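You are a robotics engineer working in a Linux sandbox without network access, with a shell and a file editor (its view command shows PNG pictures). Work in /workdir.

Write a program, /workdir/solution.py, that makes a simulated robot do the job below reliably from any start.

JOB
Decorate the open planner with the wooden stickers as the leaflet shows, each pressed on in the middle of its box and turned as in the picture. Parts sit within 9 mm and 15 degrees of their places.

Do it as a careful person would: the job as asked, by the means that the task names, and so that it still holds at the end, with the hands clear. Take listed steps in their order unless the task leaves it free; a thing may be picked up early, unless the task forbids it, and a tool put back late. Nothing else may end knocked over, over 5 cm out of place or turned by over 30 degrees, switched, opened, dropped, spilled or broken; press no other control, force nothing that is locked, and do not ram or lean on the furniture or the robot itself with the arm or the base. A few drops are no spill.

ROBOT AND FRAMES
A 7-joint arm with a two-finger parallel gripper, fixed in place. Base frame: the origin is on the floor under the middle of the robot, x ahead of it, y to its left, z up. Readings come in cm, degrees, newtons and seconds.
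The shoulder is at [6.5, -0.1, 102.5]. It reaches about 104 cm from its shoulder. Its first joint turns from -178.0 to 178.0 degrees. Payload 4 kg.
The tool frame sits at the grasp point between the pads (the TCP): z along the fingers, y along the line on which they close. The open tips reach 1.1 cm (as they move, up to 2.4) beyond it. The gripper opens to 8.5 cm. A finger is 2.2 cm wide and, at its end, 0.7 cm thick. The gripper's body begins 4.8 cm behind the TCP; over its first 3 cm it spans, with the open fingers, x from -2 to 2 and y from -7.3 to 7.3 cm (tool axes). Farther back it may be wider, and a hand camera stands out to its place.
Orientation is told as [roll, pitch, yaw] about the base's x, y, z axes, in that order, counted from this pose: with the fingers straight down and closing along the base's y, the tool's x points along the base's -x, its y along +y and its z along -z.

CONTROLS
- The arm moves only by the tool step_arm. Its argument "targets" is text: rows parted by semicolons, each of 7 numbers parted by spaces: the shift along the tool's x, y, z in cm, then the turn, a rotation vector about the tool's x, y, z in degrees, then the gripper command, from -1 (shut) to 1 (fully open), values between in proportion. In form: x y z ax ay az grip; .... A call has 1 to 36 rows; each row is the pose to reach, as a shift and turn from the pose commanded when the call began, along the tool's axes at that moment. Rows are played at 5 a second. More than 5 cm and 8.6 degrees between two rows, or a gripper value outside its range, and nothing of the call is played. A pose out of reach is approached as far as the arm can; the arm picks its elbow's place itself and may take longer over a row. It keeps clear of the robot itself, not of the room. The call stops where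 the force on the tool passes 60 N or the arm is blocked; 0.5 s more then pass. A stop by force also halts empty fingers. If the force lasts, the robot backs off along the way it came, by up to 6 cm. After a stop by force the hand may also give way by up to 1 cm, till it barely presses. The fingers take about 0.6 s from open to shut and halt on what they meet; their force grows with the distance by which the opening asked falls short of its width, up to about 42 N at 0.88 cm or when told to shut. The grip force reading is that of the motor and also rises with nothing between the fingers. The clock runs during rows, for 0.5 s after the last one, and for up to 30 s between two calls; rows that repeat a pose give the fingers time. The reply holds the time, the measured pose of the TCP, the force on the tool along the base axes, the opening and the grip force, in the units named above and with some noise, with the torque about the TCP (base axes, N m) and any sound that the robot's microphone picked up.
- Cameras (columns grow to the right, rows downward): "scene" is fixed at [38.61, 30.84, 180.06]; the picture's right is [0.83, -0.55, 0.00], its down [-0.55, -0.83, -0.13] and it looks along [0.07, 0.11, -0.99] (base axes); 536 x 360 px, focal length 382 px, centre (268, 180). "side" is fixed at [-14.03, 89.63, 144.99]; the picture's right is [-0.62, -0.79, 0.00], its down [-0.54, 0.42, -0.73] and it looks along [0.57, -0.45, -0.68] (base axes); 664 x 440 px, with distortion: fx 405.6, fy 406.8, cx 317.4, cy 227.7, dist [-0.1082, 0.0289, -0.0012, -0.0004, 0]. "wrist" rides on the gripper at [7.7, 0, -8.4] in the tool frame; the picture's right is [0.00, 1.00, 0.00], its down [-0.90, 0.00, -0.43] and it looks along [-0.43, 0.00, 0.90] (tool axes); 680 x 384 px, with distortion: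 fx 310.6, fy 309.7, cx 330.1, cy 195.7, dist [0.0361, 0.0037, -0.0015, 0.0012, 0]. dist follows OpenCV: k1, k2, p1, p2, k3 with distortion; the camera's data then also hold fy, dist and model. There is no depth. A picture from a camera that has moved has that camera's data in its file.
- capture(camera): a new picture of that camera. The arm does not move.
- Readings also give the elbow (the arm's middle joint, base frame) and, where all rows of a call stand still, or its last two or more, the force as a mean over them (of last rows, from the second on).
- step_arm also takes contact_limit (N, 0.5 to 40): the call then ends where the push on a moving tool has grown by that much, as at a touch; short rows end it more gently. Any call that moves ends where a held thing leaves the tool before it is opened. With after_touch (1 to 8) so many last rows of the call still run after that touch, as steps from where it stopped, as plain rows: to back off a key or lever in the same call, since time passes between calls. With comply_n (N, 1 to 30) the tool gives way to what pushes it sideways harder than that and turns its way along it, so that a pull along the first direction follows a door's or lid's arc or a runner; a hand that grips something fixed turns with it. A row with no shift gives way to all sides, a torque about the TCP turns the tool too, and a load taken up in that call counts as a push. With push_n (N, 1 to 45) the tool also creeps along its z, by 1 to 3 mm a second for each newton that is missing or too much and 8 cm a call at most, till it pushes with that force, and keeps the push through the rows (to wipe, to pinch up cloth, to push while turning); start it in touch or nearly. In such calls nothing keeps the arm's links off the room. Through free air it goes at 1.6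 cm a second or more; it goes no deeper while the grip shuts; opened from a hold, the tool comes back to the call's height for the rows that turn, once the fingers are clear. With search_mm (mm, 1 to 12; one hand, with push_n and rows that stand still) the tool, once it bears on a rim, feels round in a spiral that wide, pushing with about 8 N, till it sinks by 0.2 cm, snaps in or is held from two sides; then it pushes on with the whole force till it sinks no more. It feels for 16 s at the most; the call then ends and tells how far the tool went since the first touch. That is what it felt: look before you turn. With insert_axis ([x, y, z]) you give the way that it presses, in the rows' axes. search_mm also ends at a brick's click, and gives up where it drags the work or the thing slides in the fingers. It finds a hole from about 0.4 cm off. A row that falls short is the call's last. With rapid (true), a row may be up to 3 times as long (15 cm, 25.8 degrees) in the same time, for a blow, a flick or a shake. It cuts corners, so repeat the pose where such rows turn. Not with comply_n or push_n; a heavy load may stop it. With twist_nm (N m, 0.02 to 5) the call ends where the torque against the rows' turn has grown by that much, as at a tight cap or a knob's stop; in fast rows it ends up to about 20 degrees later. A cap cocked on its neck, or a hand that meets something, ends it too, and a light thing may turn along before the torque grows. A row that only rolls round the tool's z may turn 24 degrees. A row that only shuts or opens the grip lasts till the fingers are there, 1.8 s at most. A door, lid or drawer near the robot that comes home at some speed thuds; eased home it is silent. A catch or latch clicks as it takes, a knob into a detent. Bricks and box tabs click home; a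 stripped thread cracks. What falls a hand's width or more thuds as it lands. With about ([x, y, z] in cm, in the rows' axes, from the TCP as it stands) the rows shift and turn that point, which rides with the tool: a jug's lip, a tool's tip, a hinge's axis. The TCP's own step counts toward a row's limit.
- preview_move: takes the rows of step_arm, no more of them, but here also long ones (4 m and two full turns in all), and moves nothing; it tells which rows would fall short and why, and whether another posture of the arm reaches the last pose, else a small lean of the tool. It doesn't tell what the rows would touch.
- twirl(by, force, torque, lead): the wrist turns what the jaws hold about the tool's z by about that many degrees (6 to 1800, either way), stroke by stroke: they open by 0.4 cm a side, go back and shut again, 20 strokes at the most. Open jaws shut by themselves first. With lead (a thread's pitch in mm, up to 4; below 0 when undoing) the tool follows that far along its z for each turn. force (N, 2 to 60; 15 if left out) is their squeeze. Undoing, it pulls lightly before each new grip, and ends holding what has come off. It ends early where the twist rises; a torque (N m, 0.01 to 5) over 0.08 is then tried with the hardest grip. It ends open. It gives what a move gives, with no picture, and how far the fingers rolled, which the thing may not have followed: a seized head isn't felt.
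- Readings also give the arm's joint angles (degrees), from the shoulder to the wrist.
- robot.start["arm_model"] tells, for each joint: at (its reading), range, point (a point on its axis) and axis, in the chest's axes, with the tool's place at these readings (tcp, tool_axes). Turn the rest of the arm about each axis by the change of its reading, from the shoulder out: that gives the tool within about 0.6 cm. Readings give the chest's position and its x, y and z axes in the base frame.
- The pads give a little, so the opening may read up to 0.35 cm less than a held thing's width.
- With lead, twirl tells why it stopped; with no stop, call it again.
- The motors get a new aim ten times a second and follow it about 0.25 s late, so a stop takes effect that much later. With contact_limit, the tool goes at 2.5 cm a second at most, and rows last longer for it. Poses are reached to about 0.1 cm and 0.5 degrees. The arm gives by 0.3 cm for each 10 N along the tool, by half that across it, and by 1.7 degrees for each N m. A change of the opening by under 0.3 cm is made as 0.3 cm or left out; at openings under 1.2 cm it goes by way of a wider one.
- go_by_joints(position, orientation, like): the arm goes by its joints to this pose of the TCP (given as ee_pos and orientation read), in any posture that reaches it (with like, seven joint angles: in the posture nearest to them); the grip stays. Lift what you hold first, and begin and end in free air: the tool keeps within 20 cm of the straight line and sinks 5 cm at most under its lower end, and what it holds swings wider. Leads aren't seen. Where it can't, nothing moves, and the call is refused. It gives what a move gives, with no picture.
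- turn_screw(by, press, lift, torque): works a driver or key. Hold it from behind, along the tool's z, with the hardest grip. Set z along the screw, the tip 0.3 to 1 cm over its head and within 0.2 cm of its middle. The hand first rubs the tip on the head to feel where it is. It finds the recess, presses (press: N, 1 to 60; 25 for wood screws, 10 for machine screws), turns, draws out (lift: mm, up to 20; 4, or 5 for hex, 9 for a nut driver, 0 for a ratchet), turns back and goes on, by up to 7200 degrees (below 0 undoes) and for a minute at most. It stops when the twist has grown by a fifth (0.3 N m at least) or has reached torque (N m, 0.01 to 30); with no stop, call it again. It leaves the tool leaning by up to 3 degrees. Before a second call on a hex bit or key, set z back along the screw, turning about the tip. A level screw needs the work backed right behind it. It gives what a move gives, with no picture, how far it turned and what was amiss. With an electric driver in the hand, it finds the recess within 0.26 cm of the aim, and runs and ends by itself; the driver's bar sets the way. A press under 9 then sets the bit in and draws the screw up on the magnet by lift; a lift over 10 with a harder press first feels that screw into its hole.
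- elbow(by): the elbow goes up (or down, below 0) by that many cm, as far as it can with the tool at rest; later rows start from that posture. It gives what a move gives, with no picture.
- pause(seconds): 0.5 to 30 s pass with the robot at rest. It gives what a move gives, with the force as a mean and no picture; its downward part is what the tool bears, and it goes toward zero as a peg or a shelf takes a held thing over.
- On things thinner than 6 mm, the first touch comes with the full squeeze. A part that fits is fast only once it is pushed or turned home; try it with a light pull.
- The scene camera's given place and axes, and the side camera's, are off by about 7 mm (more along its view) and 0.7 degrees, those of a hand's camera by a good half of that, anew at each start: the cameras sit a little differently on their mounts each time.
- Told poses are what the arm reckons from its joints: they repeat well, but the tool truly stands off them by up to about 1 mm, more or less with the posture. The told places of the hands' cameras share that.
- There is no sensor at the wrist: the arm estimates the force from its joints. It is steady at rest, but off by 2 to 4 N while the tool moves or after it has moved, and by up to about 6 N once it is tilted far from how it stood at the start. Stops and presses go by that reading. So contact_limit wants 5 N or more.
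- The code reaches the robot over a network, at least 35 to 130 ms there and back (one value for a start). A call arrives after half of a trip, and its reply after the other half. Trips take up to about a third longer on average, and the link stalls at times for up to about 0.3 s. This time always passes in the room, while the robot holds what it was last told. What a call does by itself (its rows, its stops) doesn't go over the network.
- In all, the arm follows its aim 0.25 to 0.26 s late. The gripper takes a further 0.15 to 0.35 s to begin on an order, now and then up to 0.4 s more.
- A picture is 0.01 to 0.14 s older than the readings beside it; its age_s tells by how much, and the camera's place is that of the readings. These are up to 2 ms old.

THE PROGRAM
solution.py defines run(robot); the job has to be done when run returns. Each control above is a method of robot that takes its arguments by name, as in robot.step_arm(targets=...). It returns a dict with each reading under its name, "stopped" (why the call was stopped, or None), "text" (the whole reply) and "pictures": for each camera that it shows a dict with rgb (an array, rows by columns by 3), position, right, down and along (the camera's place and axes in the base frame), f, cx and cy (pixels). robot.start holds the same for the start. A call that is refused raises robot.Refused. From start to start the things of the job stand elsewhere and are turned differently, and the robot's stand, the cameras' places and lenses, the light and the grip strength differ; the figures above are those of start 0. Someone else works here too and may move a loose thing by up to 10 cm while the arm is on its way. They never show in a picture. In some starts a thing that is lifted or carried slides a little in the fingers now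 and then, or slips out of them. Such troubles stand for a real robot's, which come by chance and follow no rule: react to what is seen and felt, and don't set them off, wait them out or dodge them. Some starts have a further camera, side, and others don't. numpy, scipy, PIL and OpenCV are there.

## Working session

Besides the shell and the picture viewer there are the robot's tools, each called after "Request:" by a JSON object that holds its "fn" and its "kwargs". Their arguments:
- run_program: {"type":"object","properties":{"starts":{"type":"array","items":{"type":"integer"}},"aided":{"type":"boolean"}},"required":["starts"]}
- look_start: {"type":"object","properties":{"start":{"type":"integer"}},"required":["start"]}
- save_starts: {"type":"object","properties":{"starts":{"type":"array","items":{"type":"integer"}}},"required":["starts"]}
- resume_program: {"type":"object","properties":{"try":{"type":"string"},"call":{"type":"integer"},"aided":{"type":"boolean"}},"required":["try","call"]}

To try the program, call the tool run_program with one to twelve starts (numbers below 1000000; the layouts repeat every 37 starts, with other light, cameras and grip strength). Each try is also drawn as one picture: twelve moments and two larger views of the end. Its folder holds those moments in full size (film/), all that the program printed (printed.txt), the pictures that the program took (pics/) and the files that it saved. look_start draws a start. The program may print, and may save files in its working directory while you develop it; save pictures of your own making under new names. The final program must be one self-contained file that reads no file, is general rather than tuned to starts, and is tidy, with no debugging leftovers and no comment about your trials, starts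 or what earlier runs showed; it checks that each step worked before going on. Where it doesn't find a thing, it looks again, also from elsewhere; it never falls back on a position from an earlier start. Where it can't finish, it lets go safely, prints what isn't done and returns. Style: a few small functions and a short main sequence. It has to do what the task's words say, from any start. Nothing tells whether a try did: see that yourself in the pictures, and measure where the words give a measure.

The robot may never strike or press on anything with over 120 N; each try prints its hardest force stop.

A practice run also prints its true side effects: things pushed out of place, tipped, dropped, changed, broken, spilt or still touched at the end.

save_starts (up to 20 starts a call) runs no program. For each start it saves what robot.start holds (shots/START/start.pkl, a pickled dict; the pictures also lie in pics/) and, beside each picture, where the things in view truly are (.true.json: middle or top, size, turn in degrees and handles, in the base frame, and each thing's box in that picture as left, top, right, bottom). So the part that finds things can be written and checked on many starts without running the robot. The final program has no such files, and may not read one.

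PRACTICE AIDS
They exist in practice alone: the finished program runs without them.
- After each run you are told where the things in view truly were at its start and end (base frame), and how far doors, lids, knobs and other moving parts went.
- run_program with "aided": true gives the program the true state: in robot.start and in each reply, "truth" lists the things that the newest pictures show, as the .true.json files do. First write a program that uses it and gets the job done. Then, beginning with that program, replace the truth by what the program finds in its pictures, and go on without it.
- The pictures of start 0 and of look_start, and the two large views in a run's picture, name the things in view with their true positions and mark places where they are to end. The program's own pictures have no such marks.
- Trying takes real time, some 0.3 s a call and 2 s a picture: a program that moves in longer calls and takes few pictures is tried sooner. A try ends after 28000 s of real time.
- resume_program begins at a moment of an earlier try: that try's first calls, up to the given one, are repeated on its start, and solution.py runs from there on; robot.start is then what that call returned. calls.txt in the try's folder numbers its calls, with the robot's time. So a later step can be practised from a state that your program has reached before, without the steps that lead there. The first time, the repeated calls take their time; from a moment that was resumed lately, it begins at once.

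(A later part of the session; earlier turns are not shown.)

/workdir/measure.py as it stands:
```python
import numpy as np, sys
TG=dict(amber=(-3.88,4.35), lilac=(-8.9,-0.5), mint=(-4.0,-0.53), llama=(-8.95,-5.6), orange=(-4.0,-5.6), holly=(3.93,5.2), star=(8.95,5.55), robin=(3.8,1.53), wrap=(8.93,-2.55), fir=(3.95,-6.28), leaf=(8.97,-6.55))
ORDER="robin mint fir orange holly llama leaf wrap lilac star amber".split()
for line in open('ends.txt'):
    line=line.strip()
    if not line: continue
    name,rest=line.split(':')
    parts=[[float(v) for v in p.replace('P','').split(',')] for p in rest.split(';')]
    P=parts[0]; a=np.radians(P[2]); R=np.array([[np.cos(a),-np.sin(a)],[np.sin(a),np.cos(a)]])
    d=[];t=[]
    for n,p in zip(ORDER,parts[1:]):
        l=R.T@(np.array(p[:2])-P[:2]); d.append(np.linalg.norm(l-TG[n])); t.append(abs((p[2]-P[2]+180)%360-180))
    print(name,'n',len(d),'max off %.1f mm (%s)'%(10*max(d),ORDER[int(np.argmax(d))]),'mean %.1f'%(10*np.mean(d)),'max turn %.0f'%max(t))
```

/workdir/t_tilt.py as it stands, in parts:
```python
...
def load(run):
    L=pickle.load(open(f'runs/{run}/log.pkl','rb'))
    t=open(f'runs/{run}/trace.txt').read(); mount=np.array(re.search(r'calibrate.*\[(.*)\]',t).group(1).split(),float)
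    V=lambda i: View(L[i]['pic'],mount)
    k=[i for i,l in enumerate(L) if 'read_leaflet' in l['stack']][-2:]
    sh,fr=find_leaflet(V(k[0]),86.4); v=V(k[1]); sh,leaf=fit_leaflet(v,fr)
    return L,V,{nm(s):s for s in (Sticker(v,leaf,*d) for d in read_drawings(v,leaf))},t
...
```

View /workdir/v_slips.png

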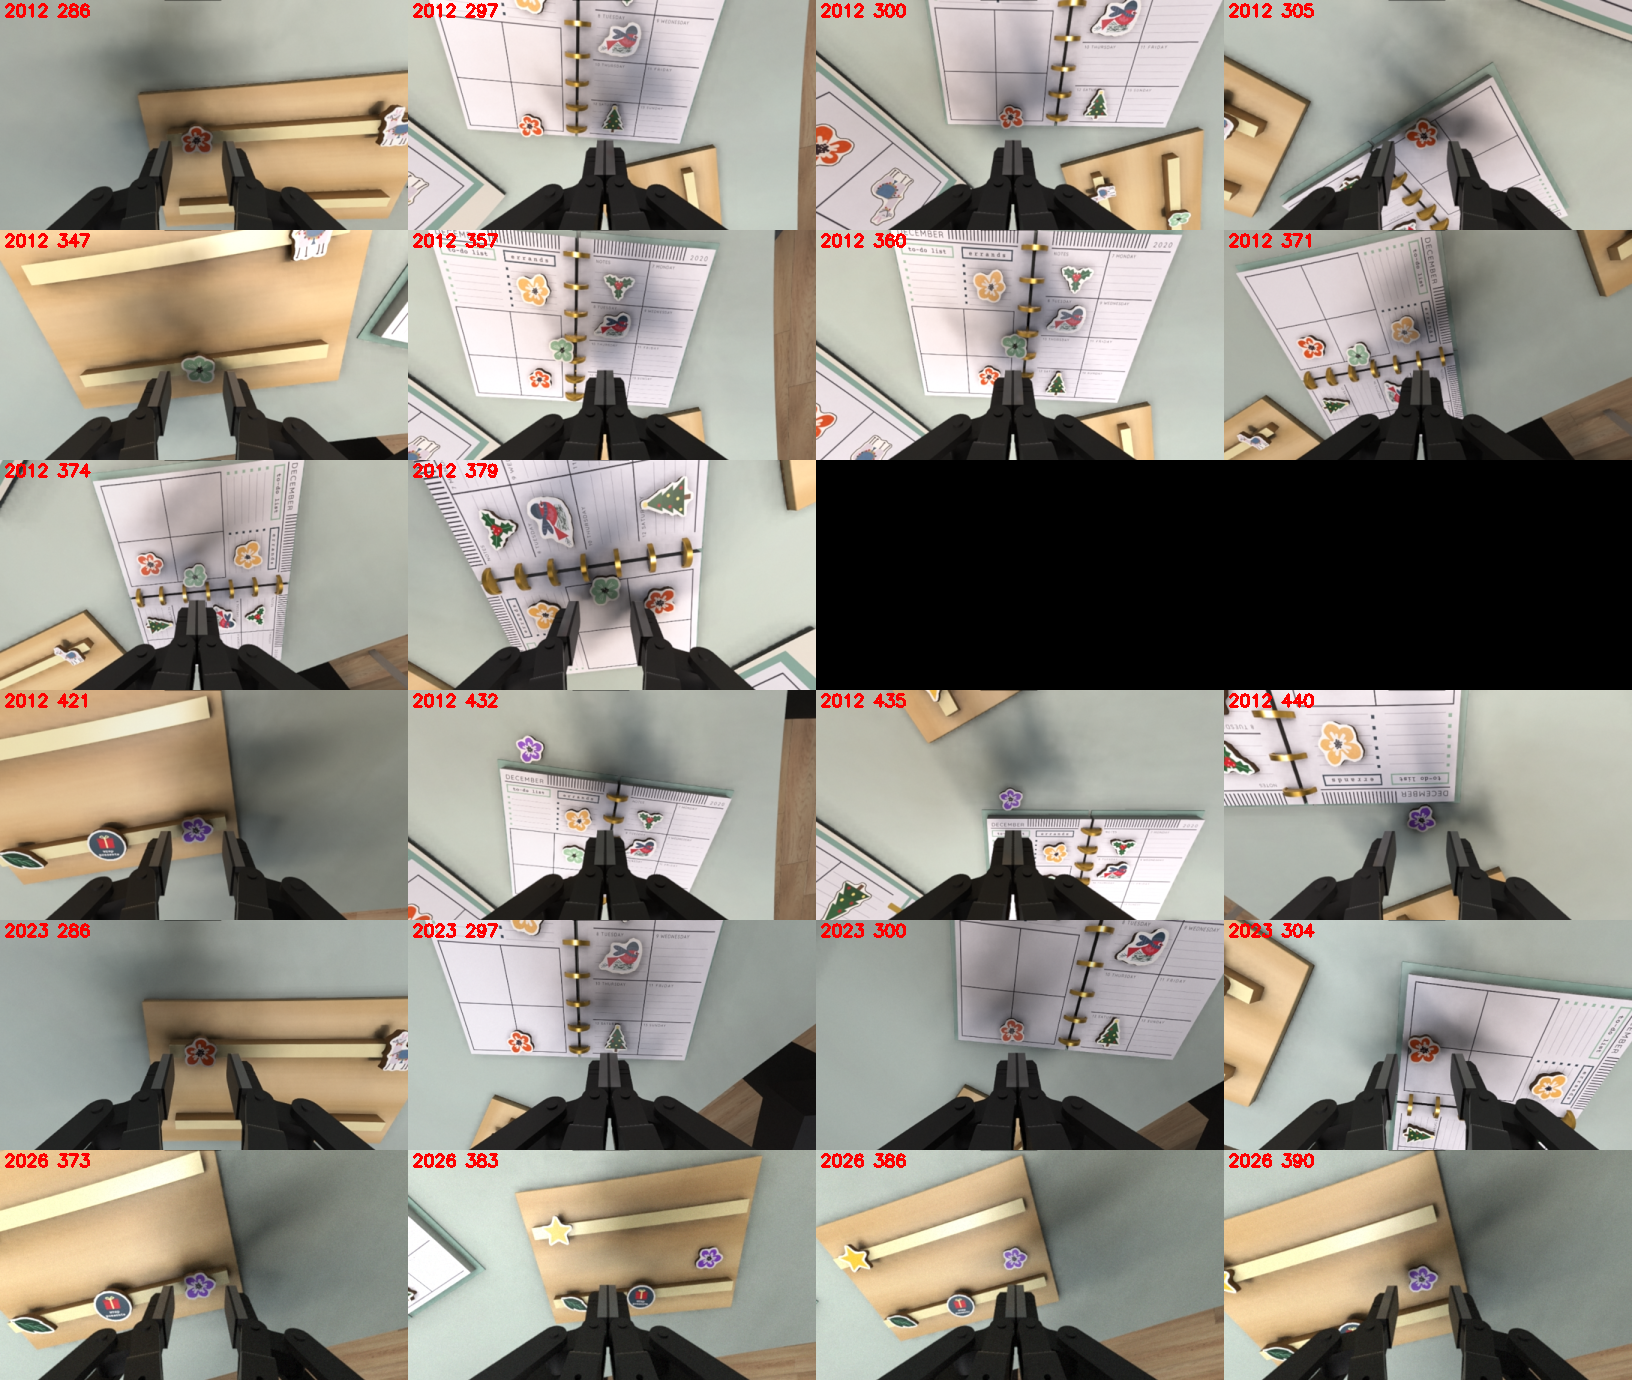

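View /workdir/v_cling.png

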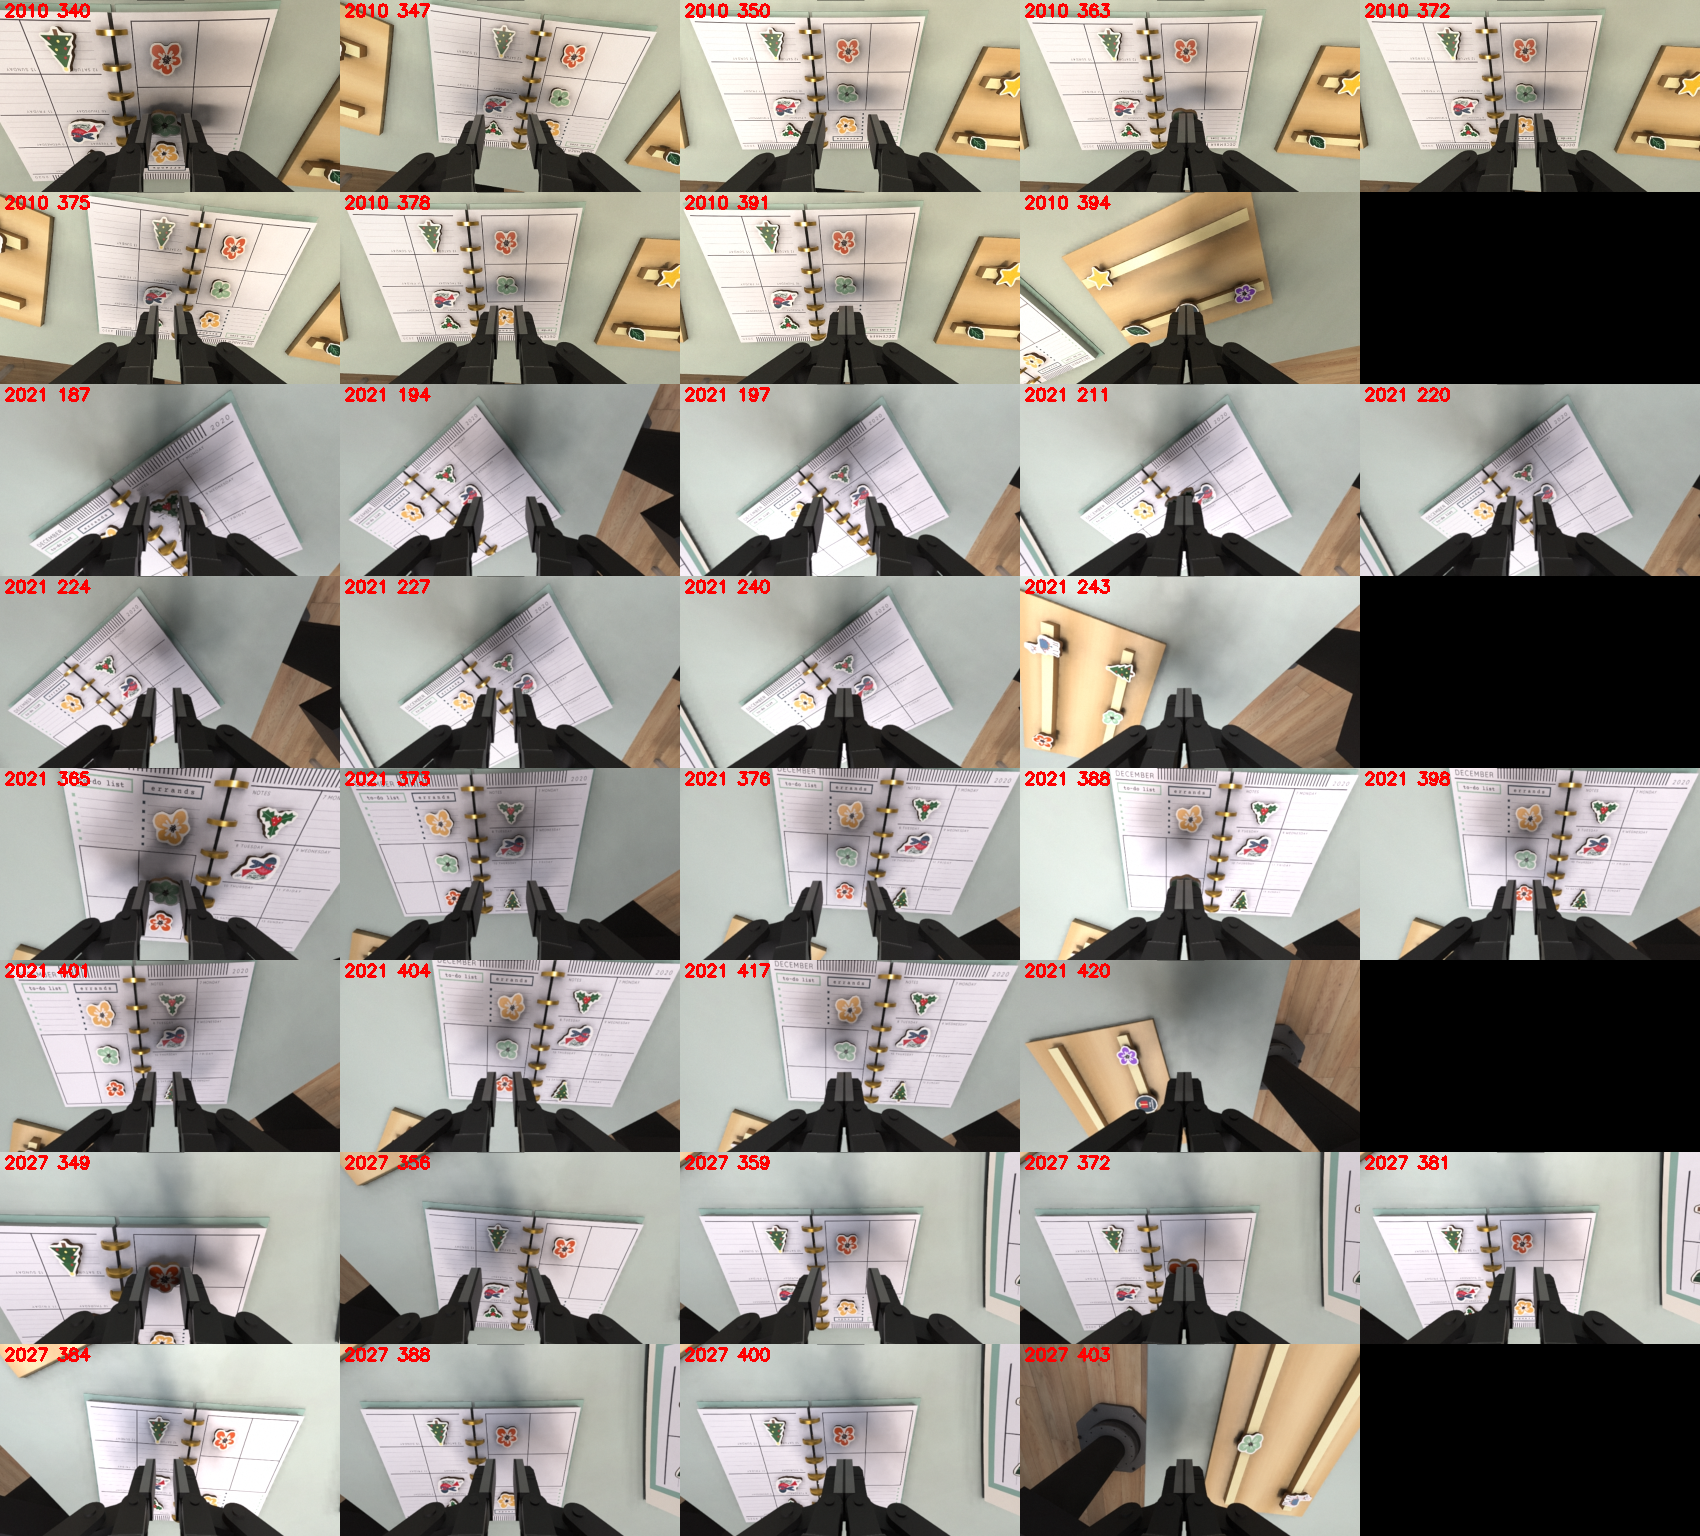

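View /workdir/v_survey.png

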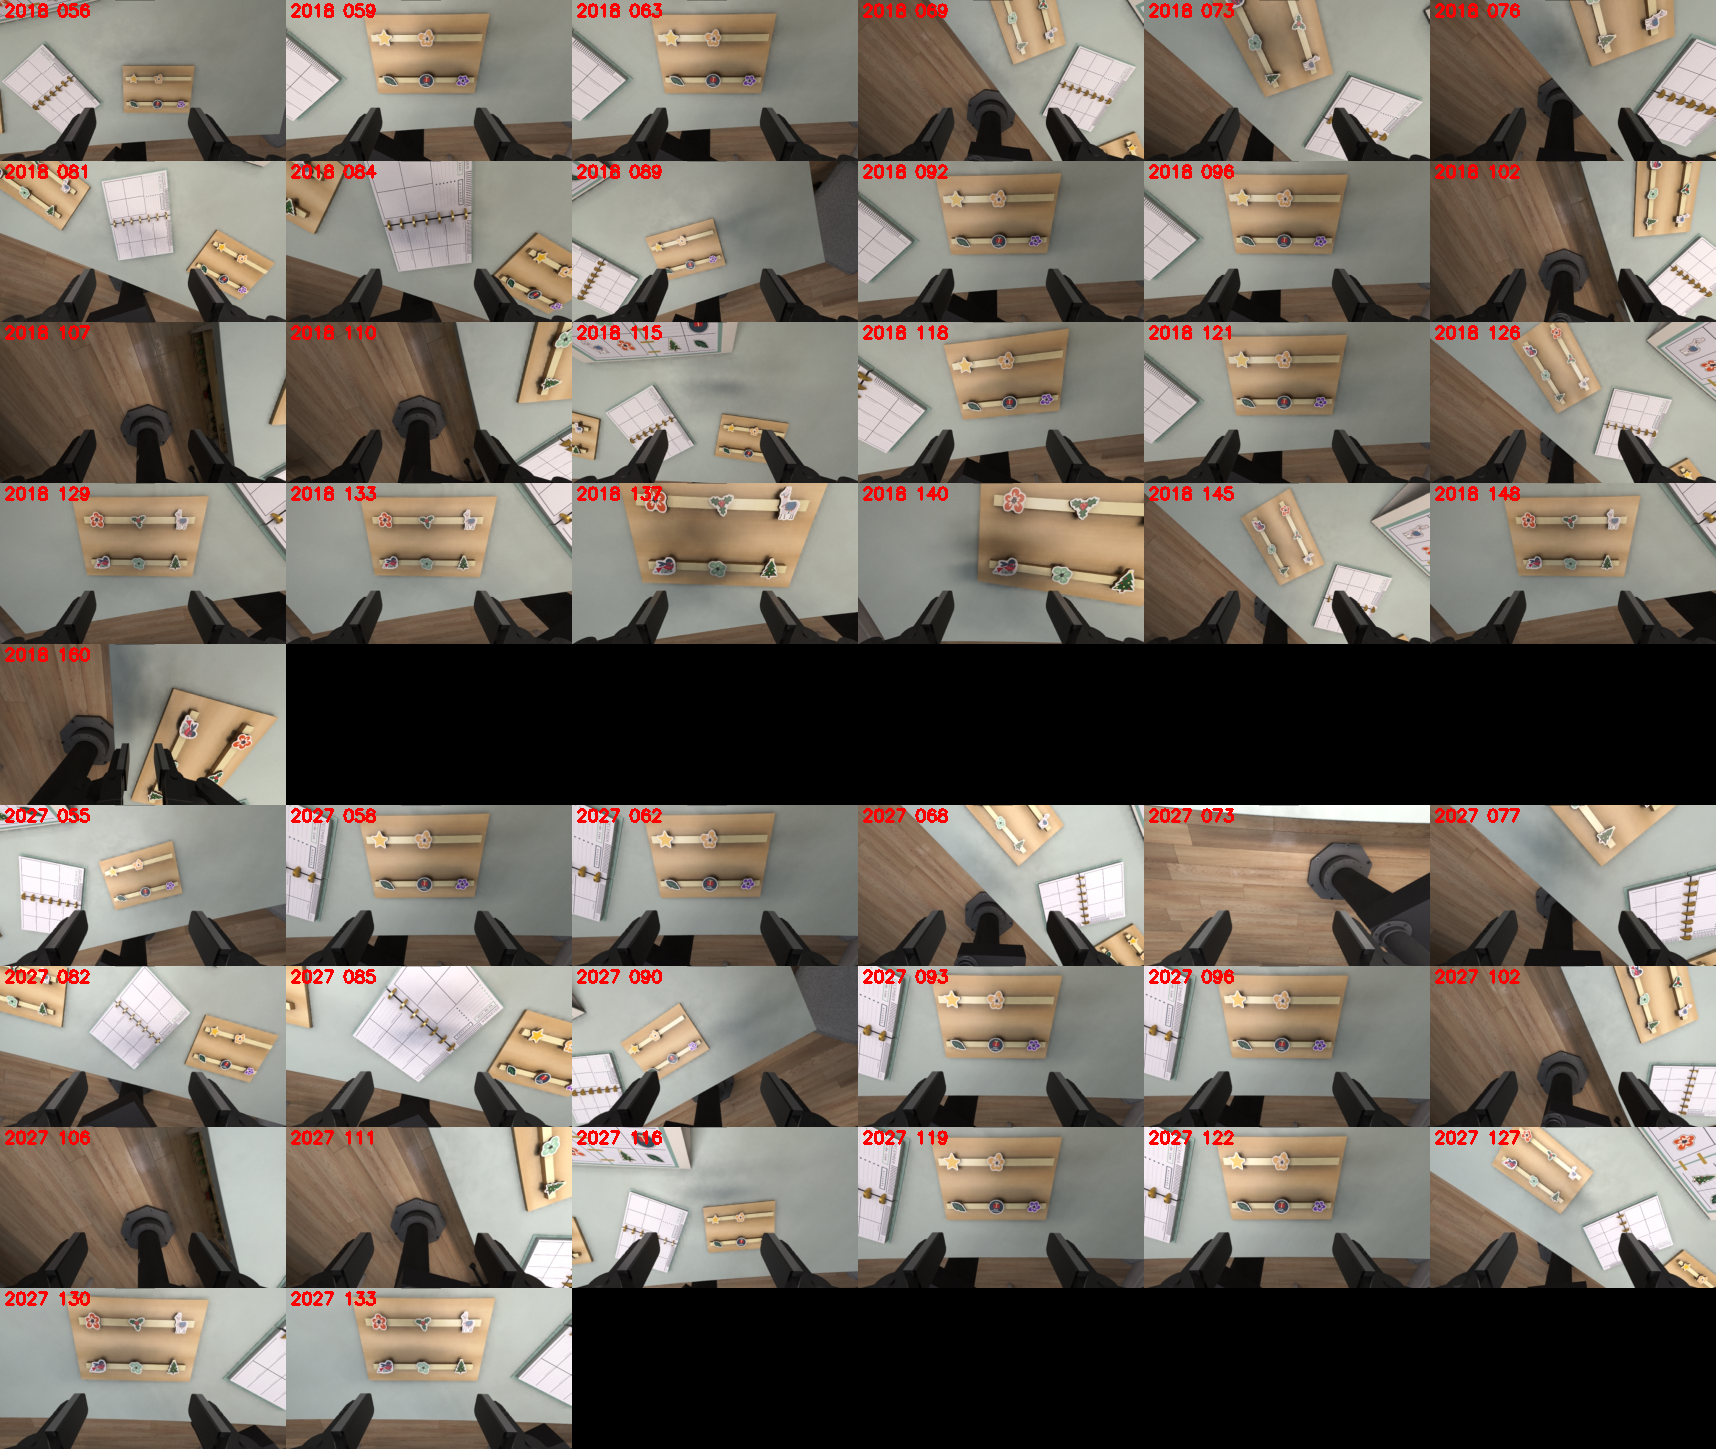

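```bash
cd /workdir && ls shots | sort -n | tr '\n' ' '; echo; ls shots/0 shots/0/pics; python - <<'EOF'
import json,glob
f=glob.glob('shots/0/pics/*scene*.true.json')[0]
print(open(f).read()[:900])
EOF
```

```text
0 1 2 3 4 5 6 7 8 9 10 11 12 13 14 15 16 17 18 19 20 21 22 23 24 25 26 27 28 29 30 31 32 33 34 35 36 
shots/0:
pics
start.pkl

shots/0/pics:
000_scene.json
000_scene.png
000_scene.true.json
000_side.json
000_side.png
000_side.true.json
000_wrist.json
000_wrist.png
000_wrist.true.json
{"time_s": 0.0, "things": [{"name": "open planner", "centre": [45.2, 50.0, 75.2], "size": [25.1, 19.0, 2.4], "yaw": -95.0, "tilt": 0, "foot_top_z": [74.0, 76.4], "box": [199, 104, 300, 211]}, {"name": "wooden robin sticker", "centre": [13.3, 70.6, 76.0], "size": [3.6, 2.8, 0.4], "yaw": -40.0, "tilt": 0, "foot_top_z": [75.8, 76.3], "box": [105, 152, 120, 162]}, {"name": "wooden mint flower sticker", "centre": [18.4, 65.0, 76.0], "size": [2.6, 2.6, 0.4], "yaw": -56.0, "tilt": 0, "foot_top_z": [75.8, 76.3], "box": [135, 159, 144, 169]}, {"name": "wooden fir tree sticker", "centre": [23.8, 59.6, 76.0], "size": [2.4, 3.4, 0.4], "yaw": -43.0, "tilt": 0, "foot_top_z": [75.8, 76.3], "box": [160, 163, 169, 175]}, {"name": "wooden orange flower sticker", "centre": [19.6, 76.2, 76.0], "size": [2.5, 2.6, 0.4], "yaw": -52.0, "tilt": 0, "foot_top_z": [75.8, 76.3], "box": [116, 124, 127, 134]}, {"name"
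```

```bash
cd /workdir && python - <<'EOF'
import json,glob,numpy as np
LONG='robin mint fir orange holly llama'.split()
pts=np.array(((-4,-29),(-4,29),(0,0),(-14,-42),(-14,42),(8,-24),(8,24),(-15,0)))
done={s%37 for s in (2010,2011,2012,2013,2018,2019,2020,2021,2023,2025,2026,2027)}
for s in range(37):
    T={}
    for f in glob.glob(f'shots/{s}/pics/*.true.json'):
        for t in json.load(open(f))['things']: T[t['name']]=t
    P=np.array(T['open planner']['centre'][:2]); b=np.arctan2(P[1]+0.1,P[0]-6.5); R=np.array([[np.cos(b),-np.sin(b)],[np.sin(b),np.cos(b)]])
    st={k:np.array(v['centre'][:2]) for k,v in T.items() if k.startswith('wooden')}
    lo=[v for k,v in st.items() if any(n in k for n in LONG)]; sh=[v for k,v in st.items() if not any(n in k for n in LONG)]
    L=np.array(T['long sticker board']['centre'][:2]) if 'long sticker board' in T else np.mean(lo,0)
    S=np.array(T['short sticker board']['centre'][:2]) if 'short sticker board' in T else np.mean(sh,0)
    l,sv=R.T@(L-P),R.T@(S-P)
    print(s,'*' if s in done else ' ','bearing %.0f r %.0f'%(np.degrees(b),np.hypot(P[0]-6.5,P[1])),'long',l.round(0),'d',np.linalg.norm(pts-l,axis=1)[[1,6]].round(0),'short',sv.round(0),'d',np.linalg.norm(pts-sv,axis=1)[[0,5]].round(0),'far %.0f'%max(np.hypot(v[0]-6.5,v[1]) for v in st.values()),len(st))
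EOF
```

```text
0   bearing 52 r 63 long [-0. 30.] d [ 4. 10.] short [ -9. -30.] d [ 5. 18.] far 77 11
1   bearing 50 r 54 long [-3. 32.] d [ 3. 13.] short [ -7. -27.] d [ 3. 15.] far 68 11
2   bearing 60 r 56 long [ 1. 30.] d [5. 9.] short [-15. -30.] d [11. 24.] far 73 11
3   bearing 51 r 60 long [ 2. 31.] d [7. 9.] short [ -5. -31.] d [ 3. 15.] far 77 11
4   bearing 58 r 52 long [ 0. 35.] d [ 7. 13.] short [-14. -23.] d [12. 22.] far 72 11
5   bearing 51 r 52 long [-1. 27.] d [ 4. 10.] short [ -8. -33.] d [ 6. 18.] far 66 11
6   bearing 47 r 54 long [-4. 31.] d [ 2. 14.] short [ -7. -30.] d [ 3. 16.] far 67 11
7   bearing 61 r 52 long [ 8. 31.] d [12.  7.] short [-10. -25.] d [ 8. 18.] far 76 11
8   bearing 59 r 61 long [ 2. 30.] d [6. 9.] short [-15. -29.] d [11. 23.] far 78 11
9   bearing 55 r 57 long [ 4. 33.] d [ 9. 10.] short [ -9. -28.] d [ 5. 17.] far 78 11
10   bearing 45 r 62 long [-2. 34.] d [ 6. 14.] short [ -3. -27.] d [ 2. 12.] far 77 11
11   bearing 65 r 59 long [ 8. 26.] d [13.  2.] short [-13. -32.] d [10. 23.] far 80 11
12 * bearing 52 r 54 long [ 4. 31.] d [9. 8.] short [ -4. -28.] d [ 1. 13.] far 74 11
13 * bearing 47 r 59 long [-4. 31.] d [ 2. 14.] short [ -6. -32.] d [ 4. 16.] far 71 11
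14 * bearing 55 r 54 long [ 5. 28.] d [10.  5.] short [ -6. -33.] d [ 4. 16.] far 74 11
15 * bearing 54 r 58 long [ 2. 35.] d [ 9. 12.] short [ -9. -26.] d [ 6. 17.] far 77 11
16   bearing 58 r 60 long [ 3. 35.] d [ 9. 12.] short [-11. -25.] d [ 8. 20.] far 80 11
17   bearing 64 r 55 long [ 7. 29.] d [11.  5.] short [-14. -27.] d [10. 22.] far 76 11
18   bearing 53 r 64 long [-0. 35.] d [ 7. 13.] short [-10. -26.] d [ 7. 18.] far 81 11
19   bearing 64 r 52 long [10. 29.] d [14.  5.] short [-10. -28.] d [ 6. 18.] far 77 11
20 * bearing 70 r 55 long [11. 28.] d [15.  5.] short [-16. -27.] d [12. 24.] far 80 11
21 * bearing 49 r 60 long [-4. 33.] d [ 4. 15.] short [ -9. -26.] d [ 6. 18.] far 73 11
22 * bearing 59 r 60 long [ 4. 34.] d [ 9. 11.] short [-12. -27.] d [ 8. 20.] far 80 11
23 * bearing 51 r 55 long [ 2. 33.] d [ 7. 11.] short [ -4. -30.] d [ 1. 13.] far 73 11
24   bearing 63 r 64 long [ 2. 30.] d [6. 8.] short [-18. -29.] d [14. 26.] far 81 11
25 * bearing 55 r 58 long [ 3. 35.] d [ 9. 12.] short [ -9. -25.] d [ 6. 17.] far 78 11
26   bearing 51 r 51 long [-3. 32.] d [ 3. 14.] short [-10. -28.] d [ 6. 19.] far 65 11
27 * bearing 48 r 59 long [ 2. 29.] d [6. 8.] short [ -3. -32.] d [ 3. 13.] far 75 11
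28 * bearing 53 r 62 long [-4. 30.] d [ 1. 13.] short [-13. -29.] d [ 9. 22.] far 73 11
29 * bearing 61 r 51 long [10. 32.] d [14.  8.] short [ -9. -26.] d [ 6. 17.] far 77 11
30   bearing 52 r 55 long [-2. 33.] d [ 4. 13.] short [-11. -31.] d [ 7. 20.] far 71 11
31   bearing 58 r 45 long [ 6. 32.] d [11.  9.] short [ -8. -29.] d [ 4. 16.] far 69 11
32   bearing 52 r 60 long [ 3. 32.] d [7. 9.] short [ -5. -29.] d [ 1. 14.] far 77 11
33   bearing 70 r 47 long [13. 25.] d [18.  5.] short [-13. -30.] d [ 9. 22.] far 73 11
34   bearing 55 r 52 long [-2. 33.] d [ 4. 14.] short [-13. -26.] d [10. 21.] far 68 11
35   bearing 55 r 50 long [-2. 28.] d [ 3. 10.] short [-12. -30.] d [ 8. 21.] far 65 11
36   bearing 52 r 66 long [-3. 30.] d [ 2. 12.] short [-12. -30.] d [ 8. 21.] far 77 11
```

Request:
{"fn": "run_program", "kwargs": {"starts": [2031,2017,2009,2005,2022,2029]}}

```text
start 2031: the program ran to its end; ended at 1259 s after 599 calls; force stops 0; side effects: none; picture: runs/043_start2031/film.png
truly, at the start (base frame, cm): open planner middle [22.3, 44.2, 75.2], turned -159.0 degrees; wooden robin sticker middle [-4.9, 67.5, 76.0], turned -38.0 degrees; wooden mint flower sticker middle [0.4, 62.0, 76.0], turned -54.0 degrees; wooden fir tree sticker middle [5.9, 56.9, 76.0], turned -41.0 degrees; wooden orange flower sticker middle [1.2, 73.3, 76.0], turned -50.0 degrees; wooden holly sticker middle [6.2, 67.7, 76.0], turned -35.0 degrees; wooden llama sticker middle [11.8, 62.7, 76.0], turned -48.0 degrees; wooden leaf sticker middle [38.2, 23.7, 76.0], turned -35.0 degrees; wooden wrap presents sticker middle [43.7, 18.7, 76.0], turned -51.0 degrees; wooden lilac flower sticker middle [49.4, 13.7, 76.0], turned -38.0 degrees; wooden star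 sticker middle [43.8, 30.1, 76.0], turned -47.0 degrees; wooden amber flower sticker middle [49.3, 25.0, 76.0], turned -32.0 degrees; short sticker board middle [46.5, 21.9, 74.9], turned -42.0 degrees; sticker leaflet middle [45.9, 70.8, 87.3], turned -40.0 degrees
truly, at the end (base frame, cm): open planner middle [22.2, 44.3, 75.2], turned -159.0 degrees; wooden robin sticker middle [19.2, 41.5, 75.4], turned -161.0 degrees; wooden mint flower sticker middle [25.8, 46.2, 75.4], turned -160.0 degrees; wooden fir tree sticker middle [16.4, 48.9, 75.4], turned -160.0 degrees; wooden orange flower sticker middle [24.0, 50.9, 75.4], turned -161.0 degrees; wooden holly sticker middle [20.4, 38.1, 75.4], turned -161.0 degrees; wooden llama sticker middle [28.6, 52.8, 75.4], turned -158.0 degrees; wooden leaf sticker middle [11.5, 47.4, 75.4], turned -162.0 degrees; wooden wrap presents sticker middle [13.0, 43.6, 75.4], turned -161.0 degrees; wooden lilac flower sticker middle [30.4, 48.0, 75.4], turned -160.0 degrees; wooden star sticker middle [15.8, 36.0, 75.4], turned -159.0 degrees; wooden amber flower sticker middle [27.4, 41.7, 75.4], turned -160.0 degrees; long sticker board middle [3.2, 65.2, 74.9], turned -46.0 degrees; sticker leaflet middle [45.9, 70.8, 87.3], turned -40.0 degrees; short sticker board middle [46.6, 21.9, 74.9], turned -42.0 degrees

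start 2017: the program ran to its end; ended at 1256 s after 607 calls; force stops 0; side effects: none; picture: runs/043_start2017/film.png
truly, at the start (base frame, cm): open planner middle [29.8, 46.9, 75.2], turned 57.0 degrees; wooden robin sticker middle [1.7, 74.5, 76.0], turned -65.0 degrees; wooden mint flower sticker middle [4.0, 67.3, 76.0], turned -81.0 degrees; wooden fir tree sticker middle [6.5, 60.1, 76.0], turned -68.0 degrees; wooden orange flower sticker middle [9.8, 76.9, 76.0], turned -77.0 degrees; wooden holly sticker middle [11.8, 69.7, 76.0], turned -62.0 degrees; wooden llama sticker middle [14.4, 62.6, 76.0], turned -75.0 degrees; wooden leaf sticker middle [41.9, 27.0, 76.0], turned -32.0 degrees; wooden wrap presents sticker middle [47.7, 22.3, 76.0], turned -48.0 degrees; wooden lilac flower sticker middle [53.6, 17.5, 76.0], turned -35.0 degrees; wooden star sticker middle [47.3, 33.6, 76.0], turned -44.0 degrees; wooden amber flower sticker middle [53.0, 28.8, 76.0], turned -29.0 degrees; short sticker board middle [50.4, 25.6, 74.9], turned -39.0 degrees
truly, at the end (base frame, cm): open planner middle [30.0, 46.9, 75.2], turned 58.0 degrees; wooden robin sticker middle [30.8, 50.9, 75.4], turned 58.0 degrees; wooden mint flower sticker middle [28.2, 43.2, 75.4], turned 58.0 degrees; wooden fir tree sticker middle [37.5, 46.9, 75.4], turned 58.0 degrees; wooden orange flower sticker middle [32.7, 40.5, 75.4], turned 58.0 degrees; wooden holly sticker middle [27.7, 53.0, 75.4], turned 59.0 degrees; wooden llama sticker middle [30.0, 36.3, 75.4], turned 57.0 degrees; wooden leaf sticker middle [40.4, 51.0, 75.4], turned 57.0 degrees; wooden wrap presents sticker middle [36.9, 53.1, 75.4], turned 56.0 degrees; wooden lilac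 flower sticker middle [25.7, 39.1, 75.4], turned 58.0 degrees; wooden star sticker middle [30.0, 57.5, 75.4], turned 58.0 degrees; wooden amber flower sticker middle [24.2, 45.9, 75.4], turned 58.0 degrees; sticker leaflet middle [53.8, 65.2, 87.3], turned -39.0 degrees; short sticker board middle [50.6, 25.6, 74.9], turned -39.0 degrees; long sticker board middle [8.2, 68.7, 74.9], turned -73.0 degrees

start 2009: the program ran to its end; ended at 1137 s after 543 calls; force stops 0; side effects: none; picture: runs/043_start2009/film.png
truly, at the start (base frame, cm): open planner middle [30.9, 53.2, 75.2], turned -111.0 degrees; wooden robin sticker middle [2.3, 73.9, 76.0], turned -38.0 degrees; wooden mint flower sticker middle [7.6, 68.5, 76.0], turned -54.0 degrees; wooden fir tree sticker middle [13.1, 63.3, 76.0], turned -41.0 degrees; wooden orange flower sticker middle [8.3, 79.8, 76.0], turned -50.0 degrees; wooden holly sticker middle [13.4, 74.2, 76.0], turned -35.0 degrees; wooden llama sticker middle [19.0, 69.2, 76.0], turned -48.0 degrees; wooden leaf sticker middle [45.7, 30.0, 76.0], turned -37.0 degrees; wooden wrap presents sticker middle [51.1, 24.8, 76.0], turned -53.0 degrees; wooden lilac flower sticker middle [56.5, 19.6, 76.0], turned -40.0 degrees; wooden star sticker middle [51.6, 36.2, 76.0], turned -49.0 degrees; wooden amber flower sticker middle [56.9, 30.9, 76.0], turned -34.0 degrees; long sticker board middle [10.6, 71.4, 74.9], turned -45.0 degrees
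truly, at the end (base frame, cm): open planner middle [30.9, 53.2, 75.2], turned -111.0 degrees; wooden robin sticker middle [31.0, 49.1, 75.4], turned -111.0 degrees; wooden mint flower sticker middle [31.9, 57.1, 75.4], turned -112.0 degrees; wooden fir tree sticker middle [23.6, 51.8, 75.4], turned -112.0 degrees; wooden orange flower sticker middle [27.2, 58.9, 75.4], turned -112.0 degrees; wooden holly sticker middle [34.4, 47.6, 75.4], turned -111.0 degrees; wooden llama sticker middle [28.9, 63.6, 75.4], turned -110.0 degrees; wooden leaf sticker middle [21.6, 47.2, 75.4], turned -114.0 degrees; wooden wrap presents sticker middle [25.3, 45.7, 75.4], turned -110.0 degrees; wooden lilac flower sticker middle [33.7, 61.7, 75.4], turned -112.0 degrees; wooden star sticker middle [32.8, 42.8, 75.4], turned -112.0 degrees; wooden amber flower sticker middle [36.4, 55.2, 75.4], turned -111.0 degrees; sticker leaflet middle [52.3, 74.6, 87.3], turned -43.0 degrees; long sticker board middle [10.5, 71.4, 74.9], turned -46.0 degrees; short sticker board middle [54.0, 27.8, 74.9], turned -44.0 degrees

start 2005: the program ran to its end; ended at 1152 s after 574 calls; force stops 0; side effects: none; picture: runs/043_start2005/film.png
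truly, at the start (base frame, cm): open planner middle [31.8, 45.6, 75.2], turned 101.0 degrees; wooden robin sticker middle [0.4, 70.5, 76.0], turned -42.0 degrees; wooden mint flower sticker middle [5.4, 64.8, 76.0], turned -58.0 degrees; wooden fir tree sticker middle [10.6, 59.2, 76.0], turned -45.0 degrees; wooden orange flower sticker middle [6.8, 76.0, 76.0], turned -54.0 degrees; wooden holly sticker middle [11.6, 70.1, 76.0], turned -39.0 degrees; wooden llama sticker middle [16.8, 64.7, 76.0], turned -52.0 degrees; wooden leaf sticker middle [42.1, 26.2, 76.0], turned -38.0 degrees; wooden wrap presents sticker middle [47.4, 20.9, 76.0], turned -54.0 degrees; wooden lilac flower sticker middle [52.7, 15.5, 76.0], turned -41.0 degrees; wooden star sticker middle [48.1, 32.2, 76.0], turned -50.0 degrees; wooden amber flower sticker middle [53.3, 26.8, 76.0], turned -35.0 degrees; long sticker board middle [8.6, 67.5, 74.9], turned -49.0 degrees
truly, at the end (base frame, cm): open planner middle [31.8, 45.6, 75.2], turned 101.0 degrees; wooden robin sticker middle [29.5, 49.0, 75.4], turned 101.0 degrees; wooden mint flower sticker middle [33.1, 41.8, 75.4], turned 103.0 degrees; wooden fir tree sticker middle [37.4, 50.8, 75.4], turned 101.0 degrees; wooden orange flower sticker middle [38.0, 42.8, 75.4], turned 100.0 degrees; wooden holly sticker middle [26.0, 48.5, 75.4], turned 100.0 degrees; wooden llama sticker middle [39.0, 38.0, 75.4], turned 100.0 degrees; wooden leaf sticker middle [36.4, 55.8, 75.4], turned 101.0 degrees; wooden wrap presents sticker middle [32.5, 55.0, 75.4], turned 104.0 degrees; wooden lilac flower sticker middle [34.0, 37.1, 75.4], turned 101.0 degrees; wooden star sticker middle [24.6, 53.3, 75.4], turned 101.0 degrees; wooden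 amber flower sticker middle [28.2, 41.1, 75.4], turned 102.0 degrees; sticker leaflet middle [56.8, 66.6, 87.3], turned -40.0 degrees; short sticker board middle [50.3, 24.2, 74.9], turned -45.0 degrees; long sticker board middle [8.4, 68.1, 74.9], turned -49.0 degrees

start 2022: the program ran to its end; ended at 1533 s after 811 calls; force stops 0; side effects: none; picture: runs/043_start2022/film.png
truly, at the start (base frame, cm): open planner middle [35.1, 57.0, 75.2], turned -144.0 degrees; wooden robin sticker middle [1.8, 75.8, 76.0], turned -46.0 degrees; wooden mint flower sticker middle [6.3, 69.7, 76.0], turned -62.0 degrees; wooden fir tree sticker middle [11.1, 63.9, 76.0], turned -49.0 degrees; wooden orange flower sticker middle [8.6, 80.8, 76.0], turned -58.0 degrees; wooden holly sticker middle [12.9, 74.6, 76.0], turned -43.0 degrees; wooden llama sticker middle [17.7, 68.9, 76.0], turned -56.0 degrees; wooden leaf sticker middle [46.2, 29.9, 76.0], turned -38.0 degrees; wooden wrap presents sticker middle [51.5, 24.6, 76.0], turned -54.0 degrees; wooden lilac flower sticker middle [56.8, 19.3, 76.0], turned -41.0 degrees; wooden star sticker middle [52.2, 35.9, 76.0], turned -50.0 degrees; wooden amber flower sticker middle [57.4, 30.6, 76.0], turned -35.0 degrees; short sticker board middle [54.4, 27.6, 74.9], turned -45.0 degrees
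truly, at the end (base frame, cm): open planner middle [35.1, 57.1, 75.2], turned -144.0 degrees; wooden robin sticker middle [32.9, 53.7, 75.4], turned -144.0 degrees; wooden mint flower sticker middle [38.0, 59.9, 75.4], turned -144.0 degrees; wooden fir tree sticker middle [28.2, 59.8, 75.4], turned -144.0 degrees; wooden orange flower sticker middle [31.5, 66.2, 75.0], turned -144.0 degrees; wooden holly sticker middle [35.1, 50.6, 75.4], turned -145.0 degrees; wooden llama sticker middle [38.9, 66.9, 75.4], turned -141.0 degrees; wooden leaf sticker middle [24.0, 57.0, 75.4], turned -144.0 degrees; wooden wrap presents sticker middle [26.3, 53.9, 75.4], turned -141.0 degrees; wooden lilac flower sticker middle [41.9, 62.8, 75.4], turned -144.0 degrees; wooden star sticker middle [31.1, 47.3, 75.4], turned -144.0 degrees; wooden amber flower sticker middle [40.8, 55.9, 75.4], turned -144.0 degrees; sticker leaflet middle [58.7, 72.8, 87.3], turned -38.0 degrees; long sticker board middle [9.4, 72.7, 74.9], turned -52.0 degrees; short sticker board middle [54.5, 27.8, 74.9], turned -44.0 degrees
Not done: the sticker for the box at (-4, -6) cm on the planner is not pressed on in its place.

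start 2029: the program ran to its end; ended at 1066 s after 523 calls; force stops 0; side effects: none; picture: runs/043_start2029/film.png
truly, at the start (base frame, cm): open planner middle [30.5, 38.1, 75.2], turned -24.0 degrees; wooden robin sticker middle [-1.9, 63.5, 76.0], turned -40.0 degrees; wooden mint flower sticker middle [3.3, 57.9, 76.0], turned -56.0 degrees; wooden fir tree sticker middle [8.6, 52.5, 76.0], turned -43.0 degrees; wooden orange flower sticker middle [4.4, 69.1, 76.0], turned -52.0 degrees; wooden holly sticker middle [9.3, 63.4, 76.0], turned -37.0 degrees; wooden llama sticker middle [14.7, 58.1, 76.0], turned -50.0 degrees; wooden leaf sticker middle [42.5, 18.4, 76.0], turned -38.0 degrees; wooden wrap presents sticker middle [47.8, 13.2, 76.0], turned -54.0 degrees; wooden lilac flower sticker middle [53.2, 7.9, 76.0], turned -41.0 degrees; wooden star sticker middle [48.5, 24.5, 76.0], turned -50.0 degrees; wooden amber flower sticker middle [53.7, 19.2, 76.0], turned -35.0 degrees; short sticker board middle [50.8, 16.2, 74.9], turned -45.0 degrees
truly, at the end (base frame, cm): open planner middle [30.5, 38.1, 75.2], turned -24.0 degrees; wooden robin sticker middle [34.7, 38.0, 75.4], turned -25.0 degrees; wooden mint flower sticker middle [26.6, 39.2, 75.4], turned -24.0 degrees; wooden fir tree sticker middle [31.5, 30.7, 75.4], turned -24.0 degrees; wooden orange flower sticker middle [24.6, 34.6, 75.4], turned -24.0 degrees; wooden holly sticker middle [36.1, 41.3, 75.4], turned -23.0 degrees; wooden llama sticker middle [20.1, 36.6, 75.4], turned -24.0 degrees; wooden leaf sticker middle [36.1, 28.4, 75.4], turned -24.0 degrees; wooden wrap presents sticker middle [37.7, 32.2, 75.4], turned -26.0 degrees; wooden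 lilac flower sticker middle [22.2, 41.3, 75.4], turned -24.0 degrees; wooden star sticker middle [40.9, 39.5, 75.4], turned -24.0 degrees; wooden amber flower sticker middle [28.7, 43.7, 75.4], turned -24.0 degrees; sticker leaflet middle [53.9, 59.7, 87.3], turned -34.0 degrees; short sticker board middle [50.8, 16.4, 74.9], turned -44.0 degrees; long sticker board middle [6.3, 61.1, 74.9], turned -46.0 degrees
```

```bash
cd /workdir && cat >> ends.txt <<'EOF'
2031: P 22.2,44.3,-159; 19.2,41.5,-161; 25.8,46.2,-160; 16.4,48.9,-160; 24.0,50.9,-161; 20.4,38.1,-161; 28.6,52.8,-158; 11.5,47.4,-162; 13.0,43.6,-161; 30.4,48.0,-160; 15.8,36.0,-159; 27.4,41.7,-160
2017: P 30.0,46.9,58; 30.8,50.9,58; 28.2,43.2,58; 37.5,46.9,58; 32.7,40.5,58; 27.7,53.0,59; 30.0,36.3,57; 40.4,51.0,57; 36.9,53.1,56; 25.7,39.1,58; 30.0,57.5,58; 24.2,45.9,58
2009: P 30.9,53.2,-111; 31.0,49.1,-111; 31.9,57.1,-112; 23.6,51.8,-112; 27.2,58.9,-112; 34.4,47.6,-111; 28.9,63.6,-110; 21.6,47.2,-114; 25.3,45.7,-110; 33.7,61.7,-112; 32.8,42.8,-112; 36.4,55.2,-111
2005: P 31.8,45.6,101; 29.5,49.0,101; 33.1,41.8,103; 37.4,50.8,101; 38.0,42.8,100; 26.0,48.5,100; 39.0,38.0,100; 36.4,55.8,101; 32.5,55.0,104; 34.0,37.1,101; 24.6,53.3,101; 28.2,41.1,102
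2022: P 35.1,57.1,-144; 32.9,53.7,-144; 38.0,59.9,-144; 28.2,59.8,-144; 31.5,66.2,-144; 35.1,50.6,-145; 38.9,66.9,-141; 24.0,57.0,-144; 26.3,53.9,-141; 41.9,62.8,-144; 31.1,47.3,-144; 40.8,55.9,-144
2029: P 30.5,38.1,-24; 34.7,38.0,-25; 26.6,39.2,-24; 31.5,30.7,-24; 24.6,34.6,-24; 36.1,41.3,-23; 20.1,36.6,-24; 36.1,28.4,-24; 37.7,32.2,-26; 22.2,41.3,-24; 40.9,39.5,-24; 28.7,43.7,-24
EOF
python measure.py | tail -6; python - < seq.py.txt | tail -6
```

```text
2031 n 11 max off 2.1 mm (fir) mean 1.0 max turn 3
2017 n 11 max off 1.3 mm (mint) mean 0.7 max turn 2
2009 n 11 max off 1.0 mm (orange) mean 0.7 max turn 3
2005 n 11 max off 2.3 mm (fir) mean 1.2 max turn 3
2022 n 11 max off 41.8 mm (orange) mean 4.6 max turn 3
2029 n 11 max off 1.2 mm (robin) mean 0.7 max turn 2
2005 ....................bb[K086][L095]pppbb[K132][L141]pppbb[K177][L186]pppbb[K221][L230]pppbb..bb[K287]p..pb[K315][L324]pppbb[K359][L367]pppbb[K401][L409]bppbb[K442][L451]pppbb[K484][L493]pppbb[K526][L534]bppbb[K567][L575]ppp....
2009 ....................bb..bb[K114][L123]pppbb[K159][L168]pppbb[K204][L213]pppbb[K247][L255]pppbb[K289][L296]pppbb[K330][L339]pppbb[K373][L381]pppbb[K415][L422]pppbb[K455][L463]bppbb[K496][L504]bppbb[K537][L546]bpp....
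2017 ....................bb..bb[K112][L121]pppbb[K157][L166]pppbb[K201][L208]pppbb[K243]pb[K263][L271]pppbb[K305][L314]pppppppbb[K377][L385]pppbb[K419]bp[L437][L445]bppbb[K478][L487]bppbb[K520][L528]pppbb[K561][L570]pppbb[K603][L610]ppp....
2022 ....................bb..bb[K111][L120]pppbb[K156][L164]pppbb[K201][L209]pppbb[K244][L252]pppbb[K286]p.......................bb[K390]bb[K406][L416]pppbb[K449][L458]pppppppbb[K519][L528]pppbb[K561][L569]bppbb[K602][L609]bppbb[K642][L651]bpp....................................................
2029 ....................bb[K085]pp[L105][L113]pppbb[K149][L158]pppbb[K193][L201]pppbb[K236][L245]pppbb[K279][L287]pppbb[K321][L330]pppbb[K364][L373]pppbb[K406][L415]bppbb[K448][L455]pppbb[K489][L496]pppbb[K529][L536]bpp..
2031 ..................................bb[K146][L155]pppbb[K190][L198]pppbb[K234][L243]pppbb[K277][L285]pppbb..bb[K341][L349]pppbb[K383][L391]pppbb[K424][L433]pppbb[K466][L473]pppbb[K507][L515]bppbb[K549][L558]bppbb[K592][L600]bpp....
```

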